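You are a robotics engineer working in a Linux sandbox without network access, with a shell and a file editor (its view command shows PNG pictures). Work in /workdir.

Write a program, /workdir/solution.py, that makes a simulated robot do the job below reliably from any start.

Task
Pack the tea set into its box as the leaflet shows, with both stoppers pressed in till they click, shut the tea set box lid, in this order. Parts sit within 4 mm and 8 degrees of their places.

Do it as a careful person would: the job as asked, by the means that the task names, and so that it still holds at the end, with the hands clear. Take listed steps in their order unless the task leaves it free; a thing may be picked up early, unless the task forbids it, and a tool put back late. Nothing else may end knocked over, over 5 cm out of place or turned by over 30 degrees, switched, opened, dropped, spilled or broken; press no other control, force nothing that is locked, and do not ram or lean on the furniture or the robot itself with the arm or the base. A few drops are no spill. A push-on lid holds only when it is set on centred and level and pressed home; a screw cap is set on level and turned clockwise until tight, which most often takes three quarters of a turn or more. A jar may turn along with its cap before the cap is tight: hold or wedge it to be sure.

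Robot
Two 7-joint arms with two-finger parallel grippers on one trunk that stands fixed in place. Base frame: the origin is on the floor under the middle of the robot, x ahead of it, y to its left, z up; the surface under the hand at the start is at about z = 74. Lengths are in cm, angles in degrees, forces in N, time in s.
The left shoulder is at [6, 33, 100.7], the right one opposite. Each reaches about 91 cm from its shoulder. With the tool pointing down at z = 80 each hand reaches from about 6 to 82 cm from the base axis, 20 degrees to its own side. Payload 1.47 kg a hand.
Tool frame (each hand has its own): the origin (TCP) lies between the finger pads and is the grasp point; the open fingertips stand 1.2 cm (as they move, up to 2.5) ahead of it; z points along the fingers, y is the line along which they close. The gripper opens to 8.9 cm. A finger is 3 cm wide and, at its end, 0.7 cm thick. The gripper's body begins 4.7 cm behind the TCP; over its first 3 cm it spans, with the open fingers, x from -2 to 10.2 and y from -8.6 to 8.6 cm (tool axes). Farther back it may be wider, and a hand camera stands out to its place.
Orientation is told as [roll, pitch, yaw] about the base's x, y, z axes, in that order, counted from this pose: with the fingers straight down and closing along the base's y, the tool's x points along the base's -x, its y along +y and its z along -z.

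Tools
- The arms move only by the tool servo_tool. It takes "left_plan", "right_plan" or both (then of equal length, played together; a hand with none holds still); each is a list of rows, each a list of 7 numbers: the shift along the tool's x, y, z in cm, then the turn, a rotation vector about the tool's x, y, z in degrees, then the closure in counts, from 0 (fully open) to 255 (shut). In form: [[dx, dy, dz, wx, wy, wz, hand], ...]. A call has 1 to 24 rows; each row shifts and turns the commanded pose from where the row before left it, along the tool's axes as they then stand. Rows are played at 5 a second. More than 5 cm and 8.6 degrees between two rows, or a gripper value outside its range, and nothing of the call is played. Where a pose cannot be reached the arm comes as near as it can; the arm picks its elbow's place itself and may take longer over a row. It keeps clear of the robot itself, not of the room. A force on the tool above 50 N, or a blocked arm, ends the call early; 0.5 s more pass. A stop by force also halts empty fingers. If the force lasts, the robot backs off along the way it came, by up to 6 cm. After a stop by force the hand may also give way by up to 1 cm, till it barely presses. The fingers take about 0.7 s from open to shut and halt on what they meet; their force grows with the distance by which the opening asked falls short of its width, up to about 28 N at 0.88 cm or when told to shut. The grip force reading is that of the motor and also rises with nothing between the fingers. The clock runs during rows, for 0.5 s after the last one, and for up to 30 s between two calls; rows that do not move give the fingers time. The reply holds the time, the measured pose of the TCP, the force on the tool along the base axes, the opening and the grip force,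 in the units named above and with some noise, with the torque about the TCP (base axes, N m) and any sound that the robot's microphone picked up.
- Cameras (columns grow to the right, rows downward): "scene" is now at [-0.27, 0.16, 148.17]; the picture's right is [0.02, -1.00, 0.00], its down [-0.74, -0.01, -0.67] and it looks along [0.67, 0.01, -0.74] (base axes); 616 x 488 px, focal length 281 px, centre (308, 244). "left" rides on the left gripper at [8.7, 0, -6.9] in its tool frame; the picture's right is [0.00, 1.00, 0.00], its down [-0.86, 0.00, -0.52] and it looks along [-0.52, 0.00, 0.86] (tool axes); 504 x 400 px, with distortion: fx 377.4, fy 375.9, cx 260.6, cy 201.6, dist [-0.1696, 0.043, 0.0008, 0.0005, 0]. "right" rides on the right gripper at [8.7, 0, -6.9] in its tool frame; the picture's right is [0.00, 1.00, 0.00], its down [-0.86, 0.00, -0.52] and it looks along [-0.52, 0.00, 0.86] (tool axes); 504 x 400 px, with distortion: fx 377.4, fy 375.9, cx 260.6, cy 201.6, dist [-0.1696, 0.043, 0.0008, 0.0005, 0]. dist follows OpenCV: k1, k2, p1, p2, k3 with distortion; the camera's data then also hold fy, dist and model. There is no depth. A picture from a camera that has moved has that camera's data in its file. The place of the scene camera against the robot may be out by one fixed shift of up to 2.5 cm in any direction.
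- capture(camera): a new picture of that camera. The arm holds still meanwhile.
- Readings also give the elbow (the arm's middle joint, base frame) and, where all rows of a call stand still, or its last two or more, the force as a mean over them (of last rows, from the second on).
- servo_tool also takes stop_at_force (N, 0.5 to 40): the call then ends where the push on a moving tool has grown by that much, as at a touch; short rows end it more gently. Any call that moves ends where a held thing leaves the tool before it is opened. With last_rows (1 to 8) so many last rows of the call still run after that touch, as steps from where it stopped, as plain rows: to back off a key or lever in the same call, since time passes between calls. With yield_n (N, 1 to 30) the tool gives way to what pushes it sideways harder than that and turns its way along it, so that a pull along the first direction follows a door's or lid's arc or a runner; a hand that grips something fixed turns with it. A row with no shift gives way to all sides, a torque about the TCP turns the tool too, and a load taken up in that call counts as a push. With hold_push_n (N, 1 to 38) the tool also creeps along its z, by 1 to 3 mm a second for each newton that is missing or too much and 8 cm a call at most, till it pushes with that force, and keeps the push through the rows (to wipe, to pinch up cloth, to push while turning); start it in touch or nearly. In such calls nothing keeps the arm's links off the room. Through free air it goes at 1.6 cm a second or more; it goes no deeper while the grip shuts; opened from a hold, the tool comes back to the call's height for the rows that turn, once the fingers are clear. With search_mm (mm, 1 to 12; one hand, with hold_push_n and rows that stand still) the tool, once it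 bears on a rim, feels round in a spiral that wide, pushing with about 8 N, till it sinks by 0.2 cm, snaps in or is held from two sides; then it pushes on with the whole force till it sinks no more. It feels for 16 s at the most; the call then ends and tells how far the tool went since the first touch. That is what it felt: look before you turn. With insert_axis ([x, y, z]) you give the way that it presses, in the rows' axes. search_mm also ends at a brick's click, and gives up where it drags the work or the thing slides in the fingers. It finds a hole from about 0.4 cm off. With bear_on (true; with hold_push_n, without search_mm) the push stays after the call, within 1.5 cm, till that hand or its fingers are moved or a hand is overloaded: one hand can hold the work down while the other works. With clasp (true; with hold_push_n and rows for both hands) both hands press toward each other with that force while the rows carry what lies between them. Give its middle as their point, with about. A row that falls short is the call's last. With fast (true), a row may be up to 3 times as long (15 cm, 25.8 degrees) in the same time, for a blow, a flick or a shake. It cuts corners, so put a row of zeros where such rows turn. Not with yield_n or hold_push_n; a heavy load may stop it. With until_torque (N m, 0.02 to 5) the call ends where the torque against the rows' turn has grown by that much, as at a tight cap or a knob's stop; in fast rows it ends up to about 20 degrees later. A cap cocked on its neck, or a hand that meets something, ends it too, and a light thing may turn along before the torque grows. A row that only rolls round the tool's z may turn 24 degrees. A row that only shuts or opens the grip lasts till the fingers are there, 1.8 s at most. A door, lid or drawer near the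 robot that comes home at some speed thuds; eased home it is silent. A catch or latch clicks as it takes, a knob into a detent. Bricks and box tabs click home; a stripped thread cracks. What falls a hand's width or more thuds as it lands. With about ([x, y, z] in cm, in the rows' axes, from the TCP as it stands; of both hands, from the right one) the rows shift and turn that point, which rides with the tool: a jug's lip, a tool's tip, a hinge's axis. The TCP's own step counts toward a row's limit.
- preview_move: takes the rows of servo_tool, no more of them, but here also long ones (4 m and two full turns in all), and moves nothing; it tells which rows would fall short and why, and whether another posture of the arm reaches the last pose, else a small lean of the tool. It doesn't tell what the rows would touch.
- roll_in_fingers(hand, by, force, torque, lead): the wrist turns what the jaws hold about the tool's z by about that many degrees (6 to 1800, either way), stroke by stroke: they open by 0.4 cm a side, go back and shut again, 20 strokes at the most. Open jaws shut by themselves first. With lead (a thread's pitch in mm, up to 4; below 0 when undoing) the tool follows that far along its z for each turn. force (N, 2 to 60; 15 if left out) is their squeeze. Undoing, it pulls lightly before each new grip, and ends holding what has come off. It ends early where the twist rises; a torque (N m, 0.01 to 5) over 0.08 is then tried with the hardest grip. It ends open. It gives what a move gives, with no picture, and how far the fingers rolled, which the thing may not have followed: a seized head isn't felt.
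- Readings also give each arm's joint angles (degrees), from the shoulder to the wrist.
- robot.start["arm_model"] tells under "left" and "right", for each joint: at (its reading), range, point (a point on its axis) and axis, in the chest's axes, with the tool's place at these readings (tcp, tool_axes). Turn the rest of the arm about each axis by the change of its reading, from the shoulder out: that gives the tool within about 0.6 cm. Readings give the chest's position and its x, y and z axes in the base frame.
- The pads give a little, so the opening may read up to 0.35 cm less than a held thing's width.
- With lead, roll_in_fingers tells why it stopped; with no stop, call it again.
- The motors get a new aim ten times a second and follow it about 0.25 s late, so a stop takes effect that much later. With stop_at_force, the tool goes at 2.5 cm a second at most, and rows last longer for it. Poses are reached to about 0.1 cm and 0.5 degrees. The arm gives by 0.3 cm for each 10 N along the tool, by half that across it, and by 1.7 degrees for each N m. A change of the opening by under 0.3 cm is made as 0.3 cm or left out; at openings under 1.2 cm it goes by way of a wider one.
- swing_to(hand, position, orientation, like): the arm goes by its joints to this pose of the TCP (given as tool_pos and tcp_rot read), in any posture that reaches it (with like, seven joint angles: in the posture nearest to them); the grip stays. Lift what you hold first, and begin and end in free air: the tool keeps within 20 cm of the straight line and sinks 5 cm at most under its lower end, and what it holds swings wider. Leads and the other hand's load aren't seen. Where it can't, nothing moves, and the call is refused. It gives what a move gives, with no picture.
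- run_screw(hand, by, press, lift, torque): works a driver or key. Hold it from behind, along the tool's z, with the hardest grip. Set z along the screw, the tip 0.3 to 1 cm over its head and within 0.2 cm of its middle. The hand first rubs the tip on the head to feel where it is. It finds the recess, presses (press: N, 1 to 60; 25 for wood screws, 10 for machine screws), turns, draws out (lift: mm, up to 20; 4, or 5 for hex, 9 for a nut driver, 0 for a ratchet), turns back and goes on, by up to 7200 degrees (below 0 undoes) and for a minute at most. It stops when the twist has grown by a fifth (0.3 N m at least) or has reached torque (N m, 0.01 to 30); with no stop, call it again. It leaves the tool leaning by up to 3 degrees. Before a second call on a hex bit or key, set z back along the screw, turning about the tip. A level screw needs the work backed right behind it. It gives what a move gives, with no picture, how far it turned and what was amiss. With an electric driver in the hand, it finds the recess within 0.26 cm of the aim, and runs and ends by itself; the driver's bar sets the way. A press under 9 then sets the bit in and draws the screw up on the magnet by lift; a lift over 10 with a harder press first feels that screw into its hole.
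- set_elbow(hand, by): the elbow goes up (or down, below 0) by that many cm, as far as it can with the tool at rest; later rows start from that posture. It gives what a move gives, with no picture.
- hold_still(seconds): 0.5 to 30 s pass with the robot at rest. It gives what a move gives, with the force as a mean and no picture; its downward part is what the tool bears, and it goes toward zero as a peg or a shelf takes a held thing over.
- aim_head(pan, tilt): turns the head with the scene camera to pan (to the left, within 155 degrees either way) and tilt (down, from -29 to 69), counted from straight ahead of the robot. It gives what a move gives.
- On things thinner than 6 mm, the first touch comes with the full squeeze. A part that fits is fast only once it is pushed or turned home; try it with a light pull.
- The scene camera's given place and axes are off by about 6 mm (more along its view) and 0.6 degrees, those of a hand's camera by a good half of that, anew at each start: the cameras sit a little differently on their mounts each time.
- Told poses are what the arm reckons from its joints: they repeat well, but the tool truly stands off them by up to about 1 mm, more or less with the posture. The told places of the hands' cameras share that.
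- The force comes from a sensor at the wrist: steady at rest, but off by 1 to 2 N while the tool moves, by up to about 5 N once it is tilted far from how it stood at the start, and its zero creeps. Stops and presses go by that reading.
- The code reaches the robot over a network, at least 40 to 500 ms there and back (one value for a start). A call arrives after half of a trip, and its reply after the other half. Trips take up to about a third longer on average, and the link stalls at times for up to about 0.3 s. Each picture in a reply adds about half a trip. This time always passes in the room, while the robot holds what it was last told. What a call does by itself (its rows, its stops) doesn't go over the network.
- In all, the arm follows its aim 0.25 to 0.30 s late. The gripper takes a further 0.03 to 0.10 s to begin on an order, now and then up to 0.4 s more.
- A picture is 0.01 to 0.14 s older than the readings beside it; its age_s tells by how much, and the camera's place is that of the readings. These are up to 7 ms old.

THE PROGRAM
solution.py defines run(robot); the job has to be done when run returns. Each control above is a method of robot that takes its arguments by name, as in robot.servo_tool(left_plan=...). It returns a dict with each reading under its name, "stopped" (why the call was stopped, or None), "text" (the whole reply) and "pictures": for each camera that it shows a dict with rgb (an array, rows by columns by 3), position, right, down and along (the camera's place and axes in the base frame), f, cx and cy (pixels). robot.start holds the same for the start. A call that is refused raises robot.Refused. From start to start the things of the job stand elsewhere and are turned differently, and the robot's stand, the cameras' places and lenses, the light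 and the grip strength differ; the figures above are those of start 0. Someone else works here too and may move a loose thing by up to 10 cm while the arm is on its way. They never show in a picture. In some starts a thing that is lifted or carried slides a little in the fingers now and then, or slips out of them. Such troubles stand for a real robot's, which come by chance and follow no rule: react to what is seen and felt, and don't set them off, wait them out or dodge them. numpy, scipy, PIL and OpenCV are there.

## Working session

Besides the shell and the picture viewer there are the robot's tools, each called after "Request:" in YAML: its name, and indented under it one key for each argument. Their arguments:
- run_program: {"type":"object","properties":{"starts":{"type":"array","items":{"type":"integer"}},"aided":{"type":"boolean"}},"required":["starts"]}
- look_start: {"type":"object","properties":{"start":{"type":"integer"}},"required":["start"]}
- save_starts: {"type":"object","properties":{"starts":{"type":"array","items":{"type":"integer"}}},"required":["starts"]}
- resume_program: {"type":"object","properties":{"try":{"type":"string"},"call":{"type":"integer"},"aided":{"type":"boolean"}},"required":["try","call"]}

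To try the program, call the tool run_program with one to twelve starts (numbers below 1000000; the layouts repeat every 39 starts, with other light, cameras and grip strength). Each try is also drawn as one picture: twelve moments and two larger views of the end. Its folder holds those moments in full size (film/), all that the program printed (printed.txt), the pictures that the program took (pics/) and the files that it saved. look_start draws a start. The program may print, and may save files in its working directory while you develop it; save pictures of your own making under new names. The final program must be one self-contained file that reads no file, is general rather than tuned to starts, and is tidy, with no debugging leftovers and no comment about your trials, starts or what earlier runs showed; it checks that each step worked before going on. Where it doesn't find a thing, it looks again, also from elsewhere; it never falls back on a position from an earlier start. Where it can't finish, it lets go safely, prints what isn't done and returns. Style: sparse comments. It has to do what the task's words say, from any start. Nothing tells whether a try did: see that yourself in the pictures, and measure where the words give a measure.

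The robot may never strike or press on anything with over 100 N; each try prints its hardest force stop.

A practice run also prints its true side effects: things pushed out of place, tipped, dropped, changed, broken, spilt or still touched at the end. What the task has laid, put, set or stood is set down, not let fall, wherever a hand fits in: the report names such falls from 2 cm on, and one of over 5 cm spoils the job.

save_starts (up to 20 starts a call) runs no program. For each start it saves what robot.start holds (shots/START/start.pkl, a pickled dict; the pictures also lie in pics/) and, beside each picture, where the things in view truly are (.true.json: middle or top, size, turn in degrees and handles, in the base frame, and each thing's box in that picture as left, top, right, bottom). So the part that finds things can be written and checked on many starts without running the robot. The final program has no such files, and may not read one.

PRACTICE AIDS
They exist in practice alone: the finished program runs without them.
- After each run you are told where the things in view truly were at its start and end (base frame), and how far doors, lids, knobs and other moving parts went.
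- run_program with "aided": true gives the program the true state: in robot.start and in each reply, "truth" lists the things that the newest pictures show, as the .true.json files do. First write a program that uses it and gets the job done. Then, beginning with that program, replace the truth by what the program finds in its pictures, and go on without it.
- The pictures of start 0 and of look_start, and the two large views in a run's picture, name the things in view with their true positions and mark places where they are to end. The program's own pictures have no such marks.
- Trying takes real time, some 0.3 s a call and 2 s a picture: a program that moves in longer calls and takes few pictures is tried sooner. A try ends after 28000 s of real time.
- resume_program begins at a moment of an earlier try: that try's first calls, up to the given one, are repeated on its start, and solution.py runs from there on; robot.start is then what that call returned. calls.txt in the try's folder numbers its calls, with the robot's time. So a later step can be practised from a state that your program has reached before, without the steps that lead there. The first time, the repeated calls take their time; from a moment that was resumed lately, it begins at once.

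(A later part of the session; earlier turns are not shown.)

View /workdir/dev/v.png

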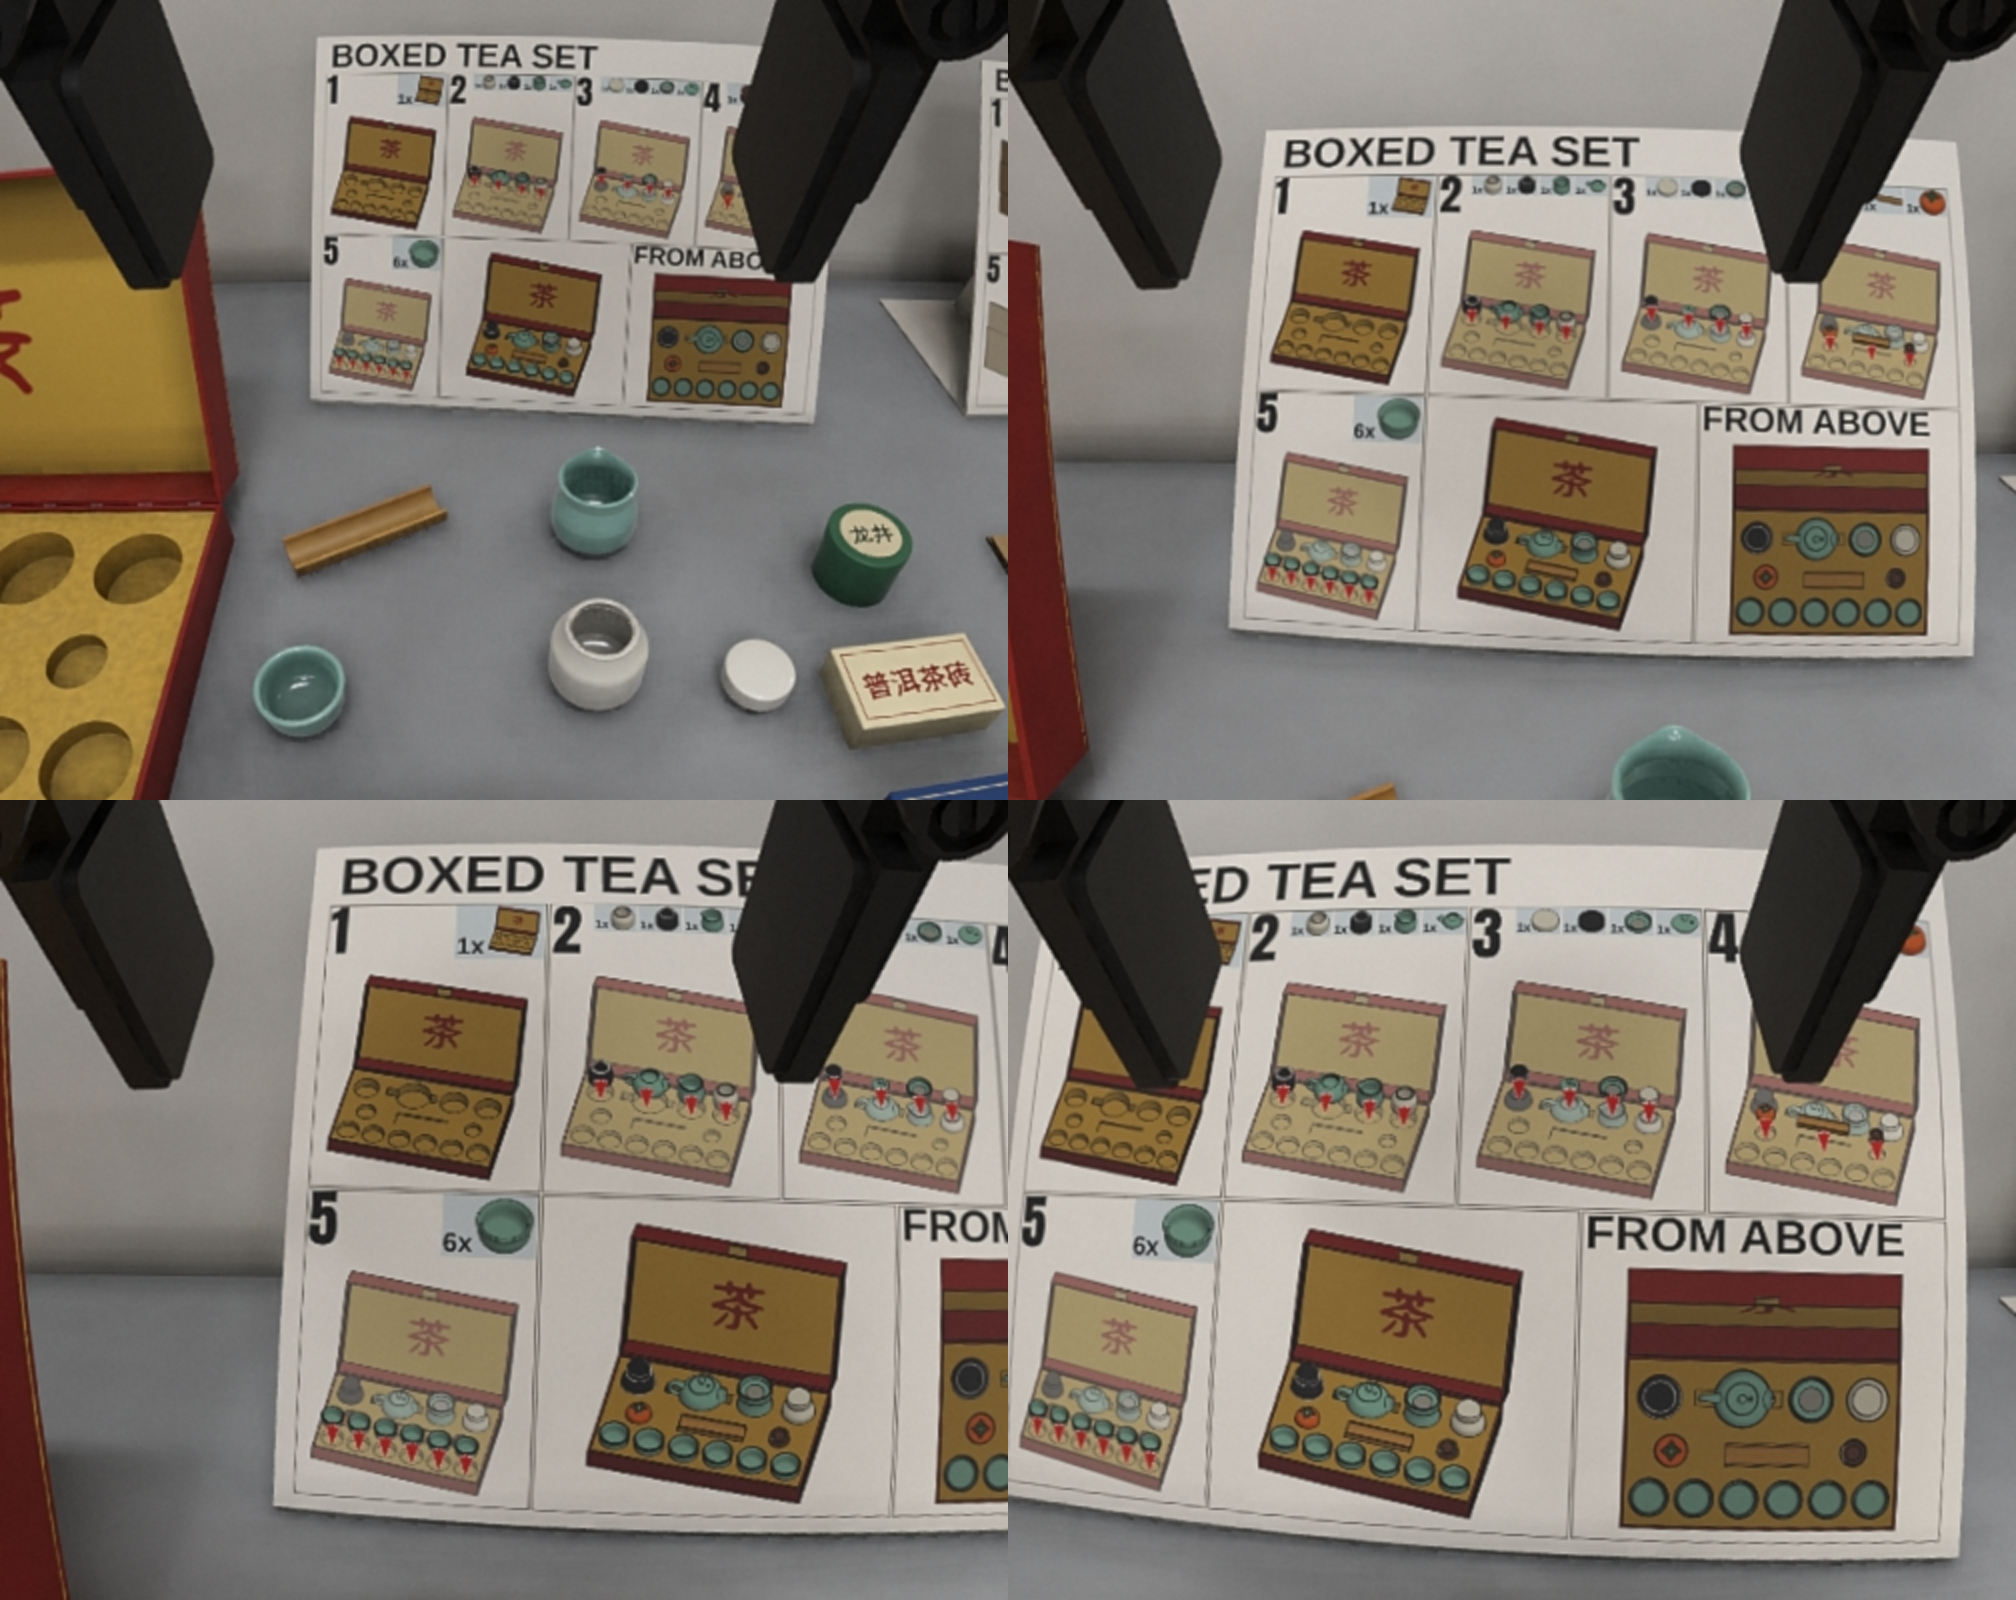

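```bash
cd /workdir; cat > dev/cam.py <<'E'
import numpy as np, cv2, json
class Cam:
    def __init__(s,d,rgb=None):
        s.rgb=d.get('rgb') if rgb is None else rgb
        s.p=np.array(d['position'],float)
        R=np.array([d['right'],d['down'],d['along']],float).T
        u,_,vt=np.linalg.svd(R); s.R=u@vt
        s.K=np.array([[d['f'],0,d['cx']],[0,d.get('fy',d['f']),d['cy']],[0,0,1]],float)
        s.dist=np.array(d.get('dist',[0]*5),float)
    def proj(s,P):
        P=np.asarray(P,float); c=(P-s.p)@s.R
        x=c[...,0]/c[...,2]; y=c[...,1]/c[...,2]; r2=x*x+y*y
        k1,k2,p1,p2,k3=s.dist; f=1+r2*(k1+r2*(k2+r2*k3))
        xd=x*f+2*p1*x*y+p2*(r2+2*x*x); yd=y*f+p1*(r2+2*y*y)+2*p2*x*y
        return np.stack([s.K[0,0]*xd+s.K[0,2],s.K[1,1]*yd+s.K[1,2]],-1)
    def ray(s,uv):
        uv=np.asarray(uv,float); n=cv2.undistortPoints(uv.reshape(-1,1,2),s.K,s.dist).reshape(-1,2)
        return (np.c_[n,np.ones(len(n))]@s.R.T).reshape(uv.shape[:-1]+(3,))
    def at(s,uv,z):
        d=s.ray(uv); return s.p+d*((z-s.p[2])/d[...,2])[...,None]
def load(path):
    return Cam(json.load(open(path+'.json')),cv2.imread(path+'.png')[...,::-1].copy())
def tri(cs,uvs):
    A=np.zeros((3,3));b=np.zeros(3)
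    for c,uv in zip(cs,uvs):
        d=c.ray(uv);d/=np.linalg.norm(d);M=np.eye(3)-np.outer(d,d);A+=M;b+=M@c.p
    return np.linalg.solve(A,b)
E
cd dev; python3 -c "
from cam import *
P='/workdir/runs/004_start0/pics/'
a,b,c,d=[load(P+n+'_right') for n in ('002','004','007','009')]
f=lambda x,y:[503-(x%1008)/2,399-(y%800)/2]
print(tri([a,b,c],[f(317,37),f(1267,130),f(318,848)]))
print(tri([a,b,c],[f(311,400),f(1229,628),f(274,1505)]))
print(tri([a,b,d],[f(814,423),f(1973,656),f(1958,1557)]))
print(tri([b,d],[f(1955,142),f(1940,848)]))
print(tri([b,d],[f(1864,539),f(1811,1399)]))
"
```

```text
[ 97.74031565 -16.22937178  99.70316525]
[ 85.13714328 -14.32724301  72.21743045]
[ 80.40944053 -57.11818705  73.55446138]
[ 91.09980734 -55.34706429 100.26994569]
[ 83.92186333 -50.47819577  79.57729619]
```

```bash
cd /workdir; cat dev/lib0.py > solution.py; cat >> solution.py <<'E'
def look(b,h,tgt,dist,pitch,yaw=0):
    R=rot_of([0,pitch,yaw]); along=R@np.array([-0.517,0,0.856])
    cam=np.array(tgt)-along*dist
    p=cam-R@np.array([8.7,0,-6.9])
    r=b.move(h,p,R); print(p.round(1),r[h+'_tool_pos'],r[h+'_tcp_rot'],r[h+'_joint angles'],r[h+'_wrist_force'])
    b.cap(h)
def run(robot):
    b=B(robot)
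    r=b.move('right',[62,-35,102],rot_of([0,-35,0]))
    look(b,'right',[85,-49,82],16,-30,-5)
    look(b,'right',[86,-35,82],16,-30,-5)
    look(b,'right',[92,-30,94],16,-35,-5)
    look(b,'right',[91,-41,94],16,-35,-5)
    look(b,'right',[90,-51,94],16,-35,-5)
    r=b.move('right',[62,-35,102],rot_of([0,-35,0]))
    look(b,'right',[69.2,-37.2,77],17,-15)
    look(b,'right',[69.2,-37.2,77],18,25)
    look(b,'right',[68.6,-21.6,75],18,10)
    look(b,'right',[57.8,-40,77],19,0)
    look(b,'right',[42,-34,76],17,0)
    look(b,'right',[42,-34,76],18,-25)
    look(b,'right',[41,-16,76],18,-25)
    r=b.move('right',[40,-35,102],rot_of([0,0,0]))
    r=b.move('left',[50,30,105],rot_of([0,0,0]))
    look(b,'left',[64.1,32.8,77],19,0)
    look(b,'left',[64.1,32.8,77],19,25)
    look(b,'left',[70,36,77],22,-10)
    look(b,'left',[41,38,76],18,-20)
    look(b,'left',[40,23,76],17,-20)
    look(b,'left',[40,23,76],17,10)
    r=b.move('left',[50,20,105],rot_of([0,0,0]))
    look(b,'left',[55,5.6,77.7],36,20)
    look(b,'left',[56,14,77.7],23,15)
    look(b,'left',[56,-3,77.7],23,15)
    look(b,'left',[68,6,90],35,-30)
E
```

```text
(no output)
```

Request:
run_program:
  starts: [0]

```text
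start 0: the program ran to its end; ended at 68 s after 49 calls; force stops 0; side effects: none; picture: runs/005_start0/film.png
truly, at the start (base frame, cm): tea set box middle [56.5, 5.6, 75.8], turned -88.0 degrees; celadon pot middle [64.1, 32.8, 76.4], turned -117.0 degrees; celadon pitcher middle [69.2, -37.2, 76.6], turned 175.0 degrees; celadon strainer middle [40.4, -30.1, 75.2], turned 56.0 degrees; small caddy middle [83.7, 30.9, 76.5], turned 15.0 degrees; small caddy middle [57.8, -36.2, 76.5], turned 163.0 degrees; celadon cup middle [47.7, 43.6, 75.5], turned 175.0 degrees; celadon cup middle [52.0, 29.8, 75.5], turned -87.0 degrees; celadon cup middle [43.2, 30.6, 75.5], turned 148.0 degrees; celadon cup middle [38.8, -10.7, 75.5], turned 126.0 degrees; celadon cup middle [55.6, -19.6, 75.5], turned 71.0 degrees; celadon cup middle [43.1, -20.7, 75.5], turned -48.0 degrees; clay tea pet middle [39.6, 21.5, 75.4], turned 4.0 degrees; clay lid rest middle [43.4, -39.1, 75.3], turned -105.0 degrees; bamboo scoop middle [68.6, -21.6, 74.7], turned -62.0 degrees; caddy stopper middle [40.4, 41.1, 75.1], turned 120.0 degrees
truly, at the end (base frame, cm): tea set box middle [56.5, 5.6, 75.8], turned -88.0 degrees; celadon pot middle [64.1, 32.8, 76.4], turned -117.0 degrees; celadon pitcher middle [69.2, -37.2, 76.6], turned 175.0 degrees; celadon strainer middle [40.4, -30.1, 75.2], turned 56.0 degrees; small caddy middle [83.7, 30.9, 76.5], turned 15.0 degrees; small caddy middle [57.8, -36.2, 76.5], turned 163.0 degrees; celadon cup middle [47.7, 43.6, 75.5], turned 175.0 degrees; celadon cup middle [52.0, 29.8, 75.5], turned -87.0 degrees; celadon cup middle [43.2, 30.6, 75.5], turned 148.0 degrees; celadon cup middle [38.8, -10.7, 75.5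], turned 126.0 degrees; celadon cup middle [55.6, -19.6, 75.5], turned 71.0 degrees; celadon cup middle [43.1, -20.7, 75.5], turned -48.0 degrees; clay tea pet middle [39.6, 21.5, 75.4], turned 4.0 degrees; clay lid rest middle [43.4, -39.1, 75.3], turned -105.0 degrees; bamboo scoop middle [68.6, -21.6, 74.7], turned -62.0 degrees; caddy stopper middle [40.4, 41.1, 75.1], turned 120.0 degrees
9.62, 99.77] [0.2, -34.8, -5.1] [169.2, -62.6, -136.5, 37.6, -50.5, 55.7, -156.9] [0.3, -0.6, 0.5]
[ 87.5 -40.7  99.8] [87.41, -40.65, 99.8] [0.1, -35.3, -5.0] [154.6, -59.7, -131.3, 47.2, -50.2, 51.5, -163.2] [0.3, -0.3, 0.4]
[ 86.5 -50.7  99.8] [86.51, -50.53, 99.87] [-0.3, -34.8, -4.9] [150.3, -63.1, -131.4, 39.4, -44.9, 54.0, -175.3] [0.3, -0.6, 0.4]
[ 67.1 -37.2  84.4] [67.17, -37.13, 84.35] [0.1, -15.1, 0.2] [129.3, -40.4, -126.4, 105.1, -47.2, 41.3, -154.6] [-0.2, -0.2, -0.1]
[ 72.2 -37.2  85. ] [70.94, -37.07, 84.81] [0.1, 14.9, 0.3] [168.6, -73.6, -136.3, 23.2, -40.2, 104.0, -175.7] [0.0, 0.1, -0.5]
[ 69.5 -21.6  83.5] [69.58, -21.72, 83.55] [-0.4, 10.1, -0.2] [164.1, -66.1, -122.3, 54.9, -47.0, 89.4, -151.6] [-0.1, -0.2, 0.0]
[ 56.7 -40.   86.4] [56.65, -39.91, 86.18] [0.2, 0.1, -0.1] [108.4, -41.2, -105.8, 113.2, -45.3, 62.5, -157.0] [0.0, 0.0, 0.0]
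[ 41.9 -34.   83.7] [41.88, -33.99, 83.65] [0.2, -0.4, 0.1] [74.9, -34.8, -77.6, 147.2, -45.5, 50.9, -147.7] [0.1, -0.2, 0.1]
[ 37.9 -34.   83.5] [37.83, -34.03, 83.39] [0.0, -24.8, 0.0] [41.3, -41.8, -63.5, 170.5, -82.0, 27.4, -128.5] [0.1, -0.3, 0.4]
[ 36.9 -16.   83.5] [36.89, -15.91, 83.45] [-0.1, -24.8, 0.0] [69.9, -21.1, -43.5, 162.3, -70.7, 26.4, -91.2] [0.0, -0.4, 0.4]
[63.  32.8 86.4] [63.02, 32.85, 86.32] [0.0, -0.1, 0.0] [134.6, -39.2, -123.6, 99.3, -36.7, 61.8, -156.7] [0.0, 0.2, -0.7]
[67.  32.8 86. ] [66.88, 32.75, 86.05] [0.2, 23.5, 0.1] [169.8, -70.4, -136.3, 28.8, -36.8, 111.2, -170.0] [0.5, 1.0, -0.7]
[65.3 36.  88.3] [65.38, 35.93, 88.28] [-0.3, -9.9, -0.1] [117.1, -65.6, -93.0, 100.1, -72.0, 74.9, -144.0] [-0.2, -0.6, -0.3]
[37.5 38.  83.8] [37.45, 38.06, 83.81] [0.2, -19.9, 0.0] [50.4, -74.1, -75.4, 166.5, -85.7, 62.5, -138.3] [-0.2, -0.9, -0.1]
[37.3 23.  83.2] [37.28, 22.91, 83.14] [0.4, -19.9, 0.0] [85.4, -61.3, -72.4, 164.0, -86.4, 61.8, -101.9] [-0.7, -0.6, -0.3]
[41.2 23.  83.6] [41.28, 23.1, 83.56] [-0.5, 9.8, -0.2] [107.6, -59.6, -85.2, 135.1, -55.6, 76.8, -122.6] [0.0, 0.2, -0.4]
[ 53.9   5.6 103.6] [53.94, 5.6, 103.61] [-0.4, 20.0, -0.2] [172.9, -54.3, -102.4, 53.6, -38.0, 114.9, -128.7] [0.4, 1.3, -0.4]
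[56.2 14.  90.9] [56.22, 14.02, 90.97] [0.3, 14.9, 0.0] [148.9, -58.2, -99.9, 85.0, -46.2, 94.2, -130.7] [0.3, 0.7, 0.3]
[56.2 -3.  90.9] [56.27, -0.86, 90.85] [-0.3, 15.1, 0.2] [175.4, -72.2, -92.3, 60.9, -60.0, 104.4, -120.5] [0.0, 0.7, -0.4]
[ 48.3   6.  105.3] [48.3, 6.03, 105.26] [0.2, -30.1, -0.3] [133.3, -55.9, -62.7, 119.8, -77.3, 89.0, -97.9] [-0.8, -1.4, 0.2]
```

```bash
cd /workdir; cat > dev/mk.py <<'E'
import sys,cv2,numpy as np,glob
# usage: mk.py rundir cols scale idx...   (idx into sorted list of non-000 pics)
d=sys.argv[1];cols=int(sys.argv[2]);sc=float(sys.argv[3])
fs=sorted(glob.glob(f'/workdir/runs/{d}*/pics/*.png'),key=lambda f:(int(f.split('/')[-1].split('_')[0]),f))
fs=[f for f in fs if not f.split('/')[-1].startswith('000')]
idx=[]
for a in sys.argv[4:]:
    if ':' in a: x,y=a.split(':'); idx+=list(range(int(x),min(int(y),len(fs))))
    else: idx.append(int(a))
ims=[]
for i in idx:
    im=cv2.imread(fs[i])
    if 'scene' not in fs[i]: im=im[::-1,::-1]
    im=cv2.resize(im,(int(504*sc),int(400*sc)),interpolation=cv2.INTER_CUBIC if sc>1 else cv2.INTER_AREA)
    cv2.putText(im,f"{i}:"+fs[i].split('/')[-1][:-4],(5,20),0,0.6,(0,0,255),2); ims.append(im)
while len(ims)%cols: ims.append(np.zeros_like(ims[0]))
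cv2.imwrite('/workdir/dev/v.png',np.vstack([np.hstack(ims[i:i+cols]) for i in range(0,len(ims),cols)]))
print(len(fs))
E
python3 dev/mk.py 005 2 2 0 1 2 4
```

```text
22
```

View /workdir/dev/v.png

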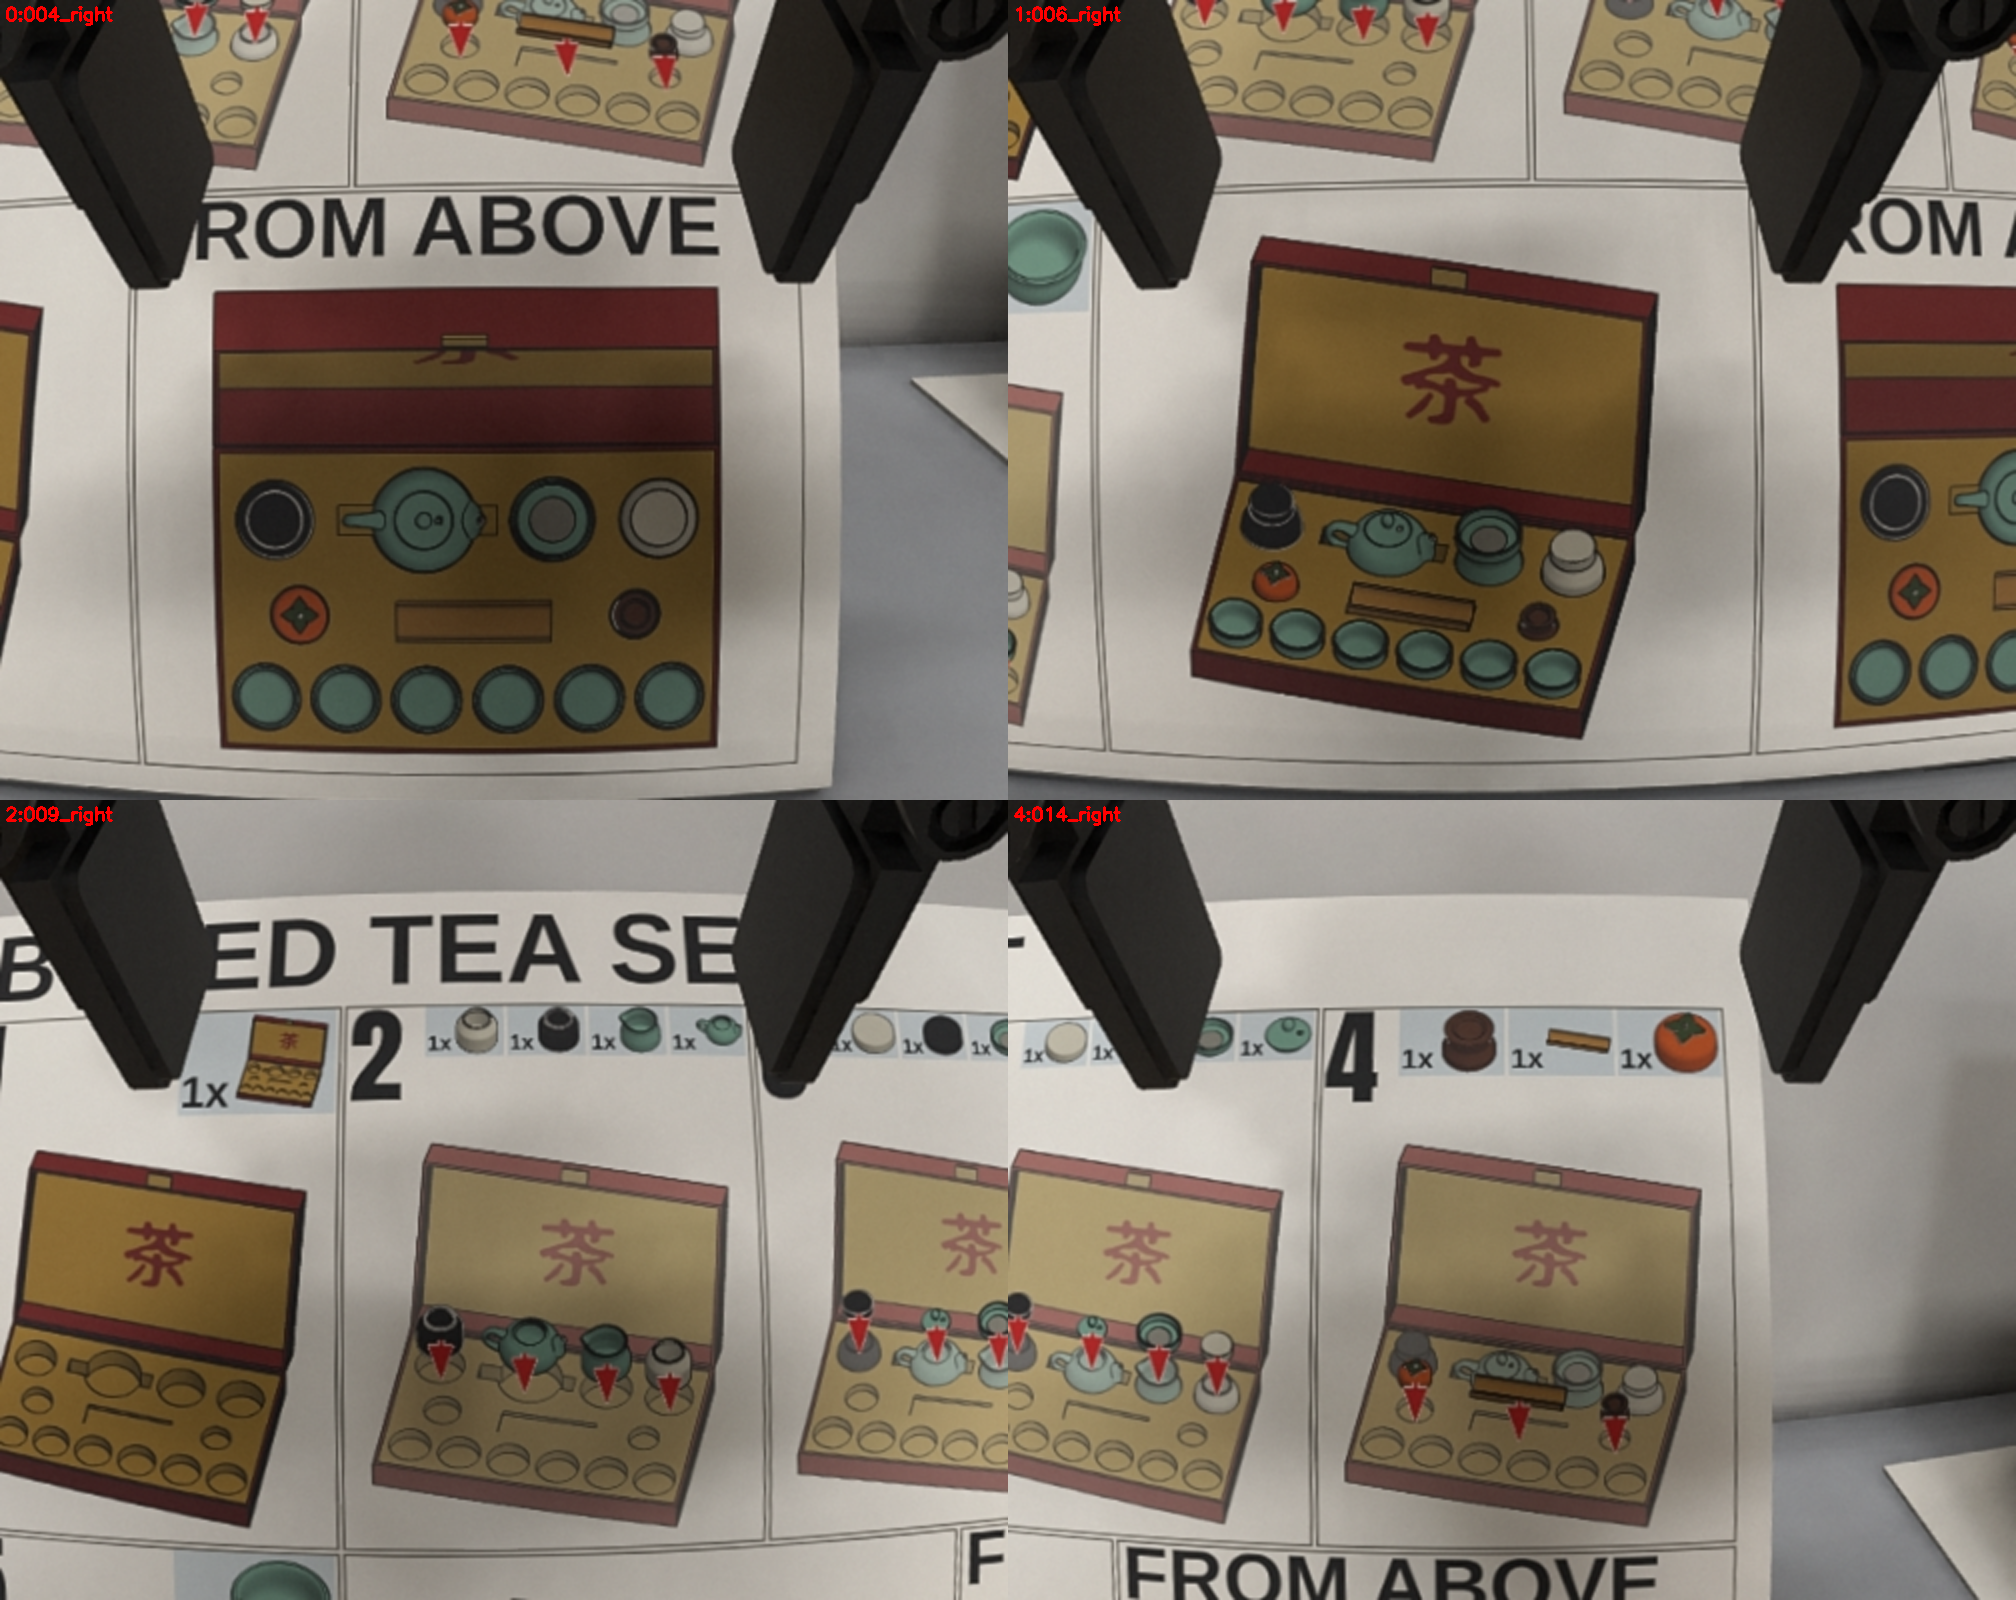

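```bash
cd /workdir; python3 dev/mk.py 005 3 1.3 5:14
```

```text
22
```

View /workdir/dev/v.png

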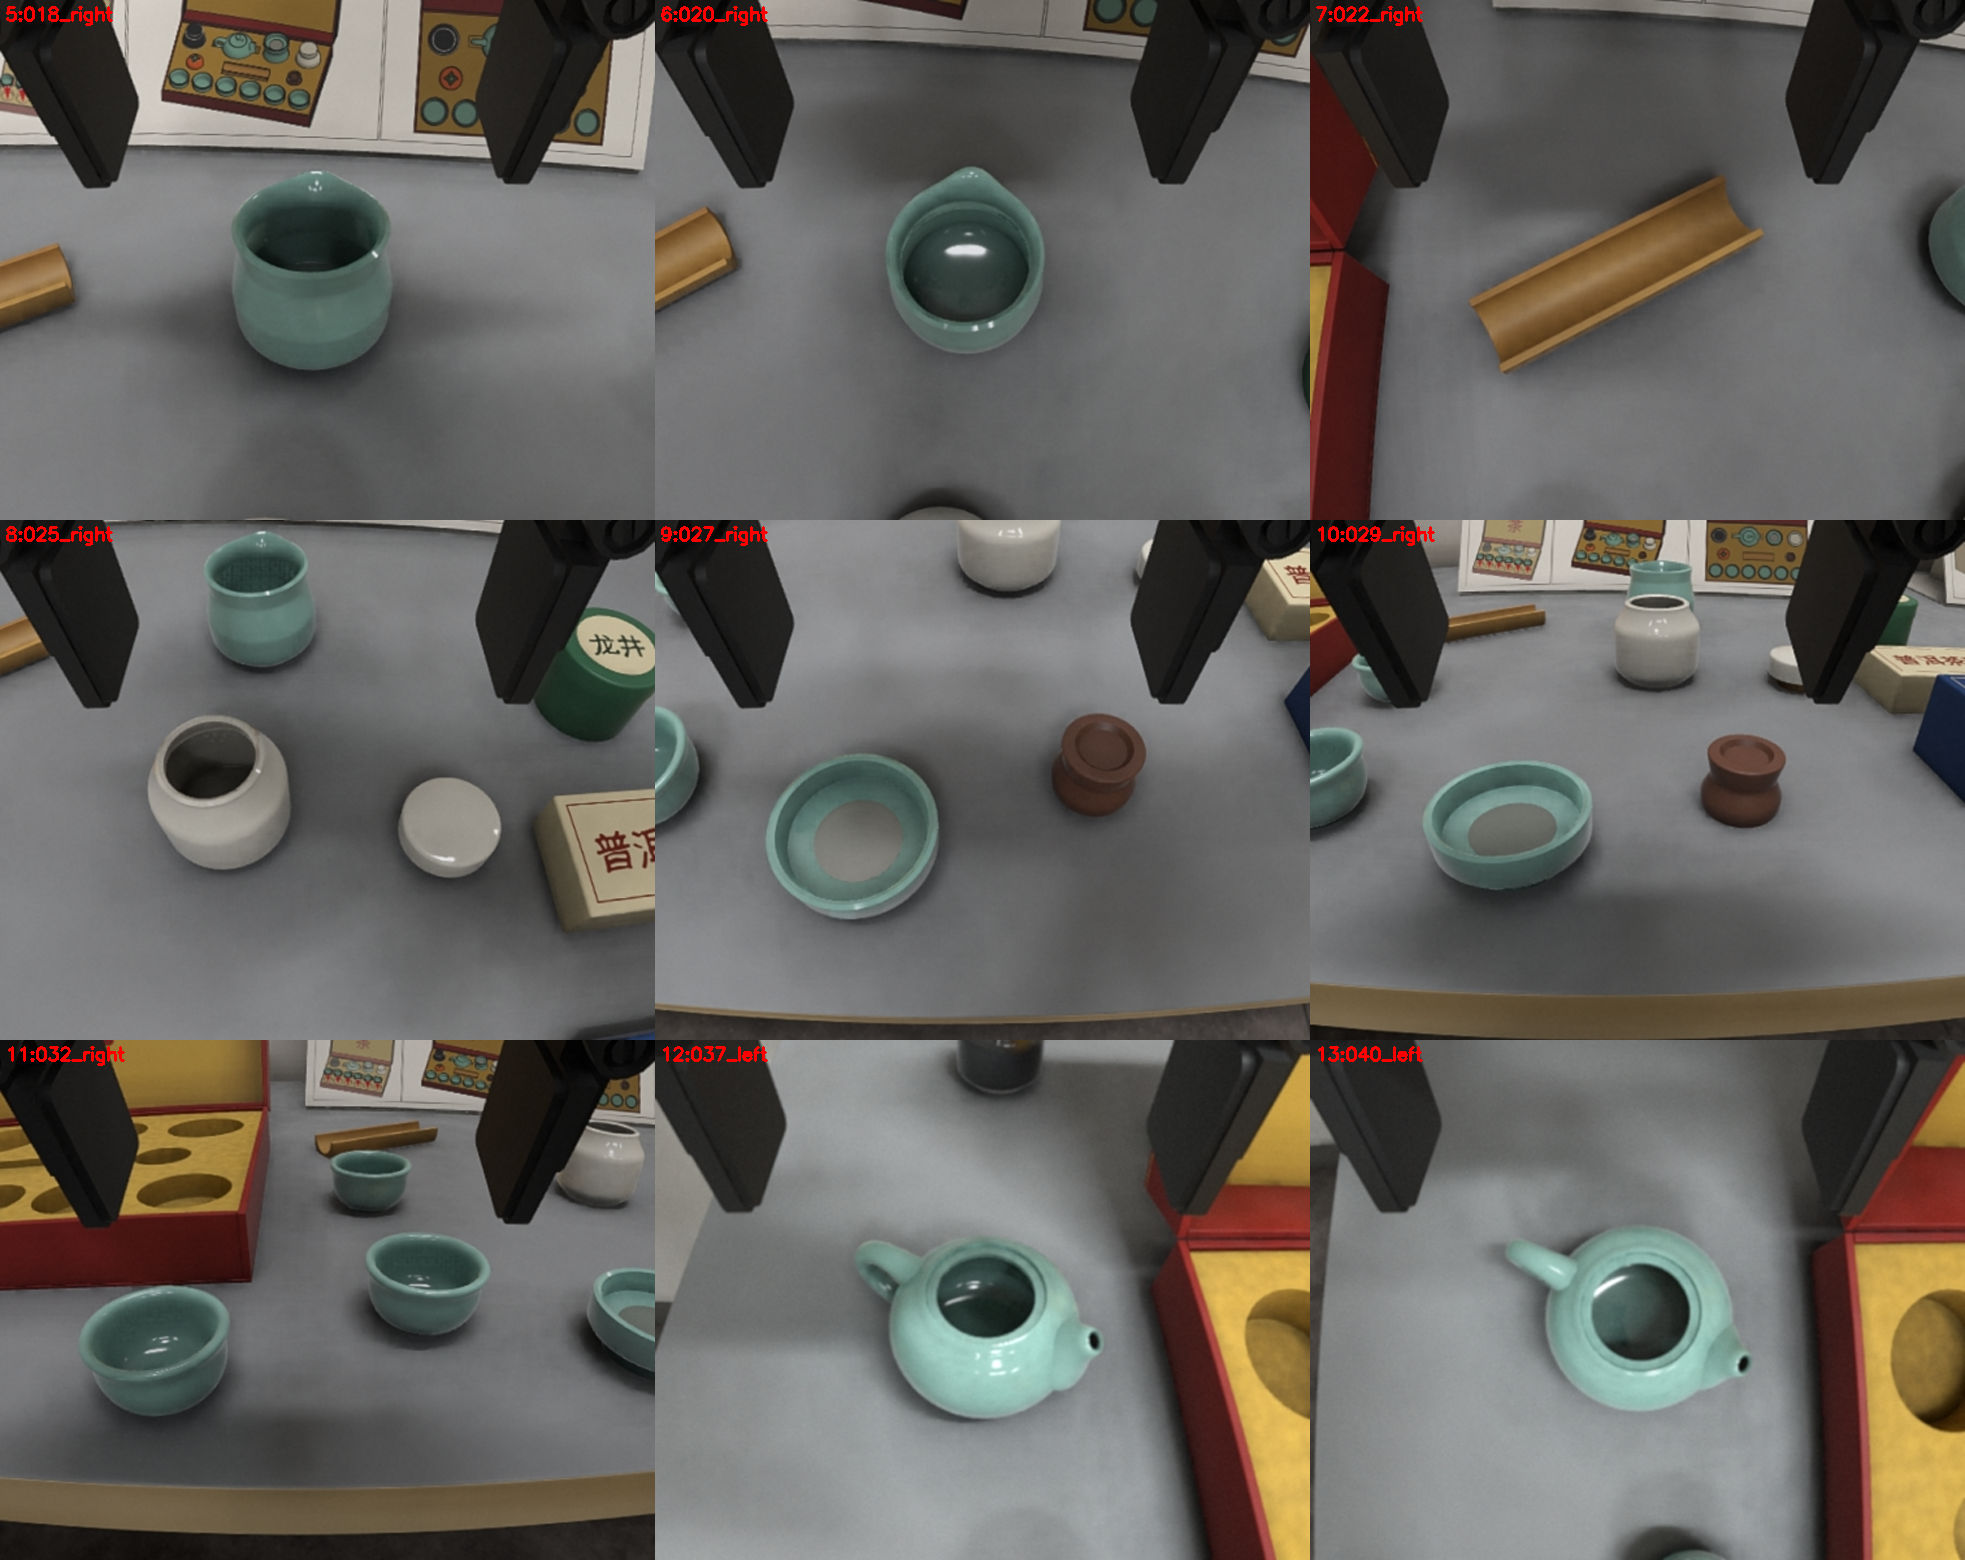

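```bash
cd /workdir; python3 dev/mk.py 005 3 1.3 14:22; cp dev/v.png dev/v2.png
```

```text
22
```

View /workdir/dev/v2.png

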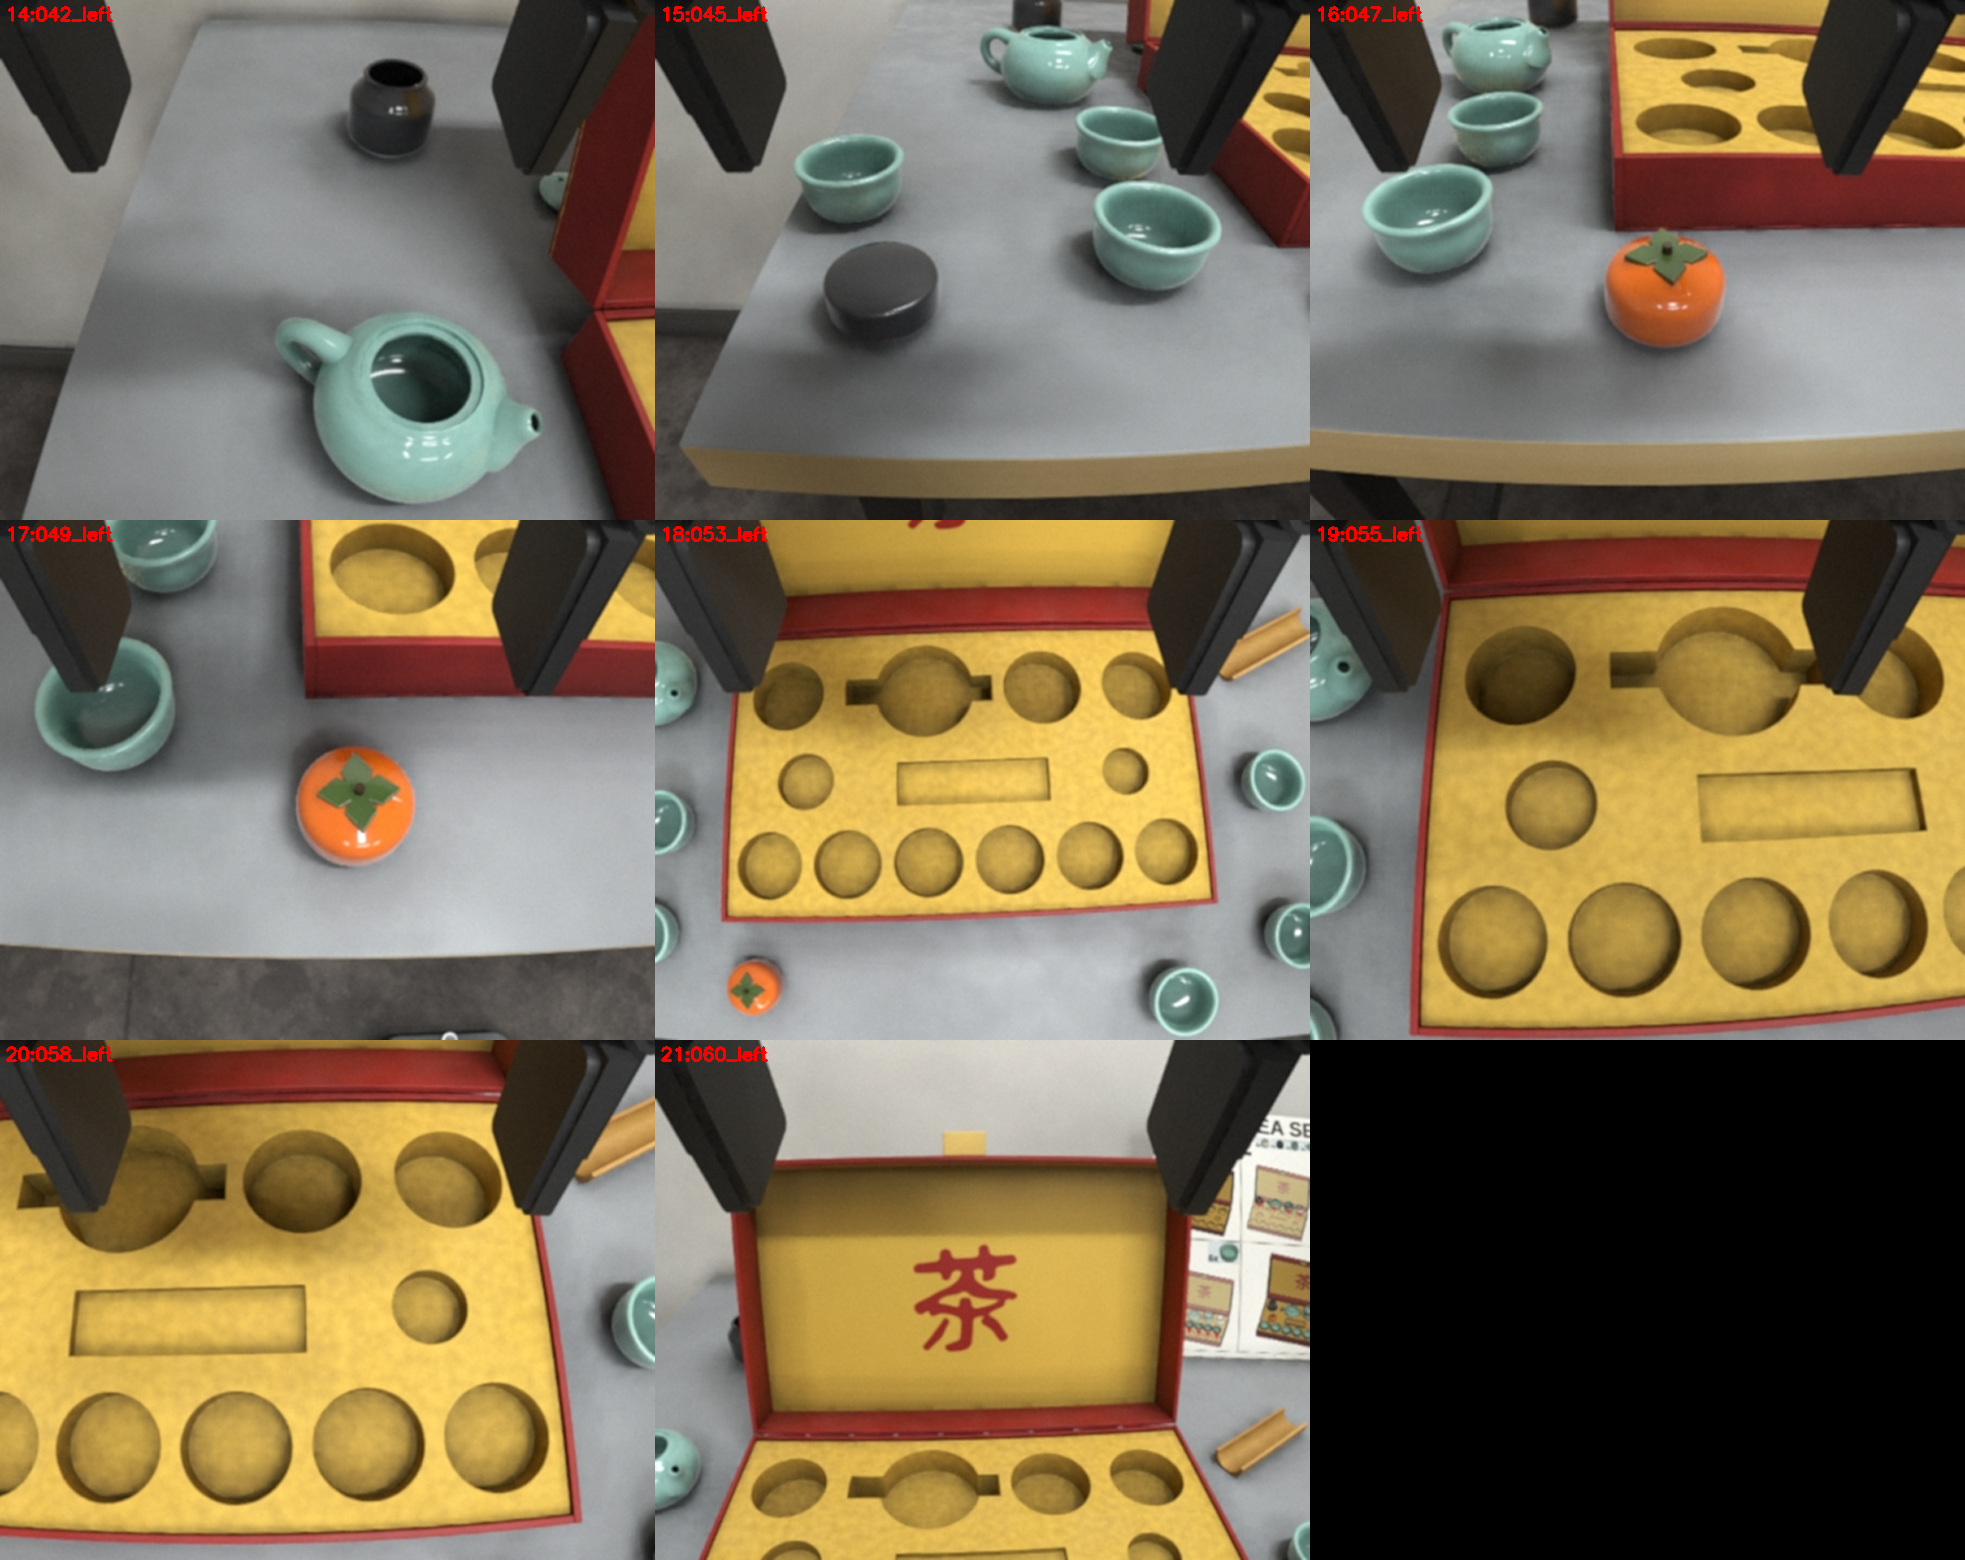

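Request:
save_starts:
  starts: [39,40,78,46,54]

```text
shots/39: start.pkl, pics/000_scene.true.json, pics/000_right.true.json, pics/000_left.true.json
shots/40: start.pkl, pics/000_scene.true.json, pics/000_right.true.json, pics/000_left.true.json
shots/78: start.pkl, pics/000_scene.true.json, pics/000_right.true.json, pics/000_left.true.json
shots/46: start.pkl, pics/000_scene.true.json, pics/000_right.true.json, pics/000_left.true.json
shots/54: start.pkl, pics/000_scene.true.json, pics/000_right.true.json, pics/000_left.true.json
```

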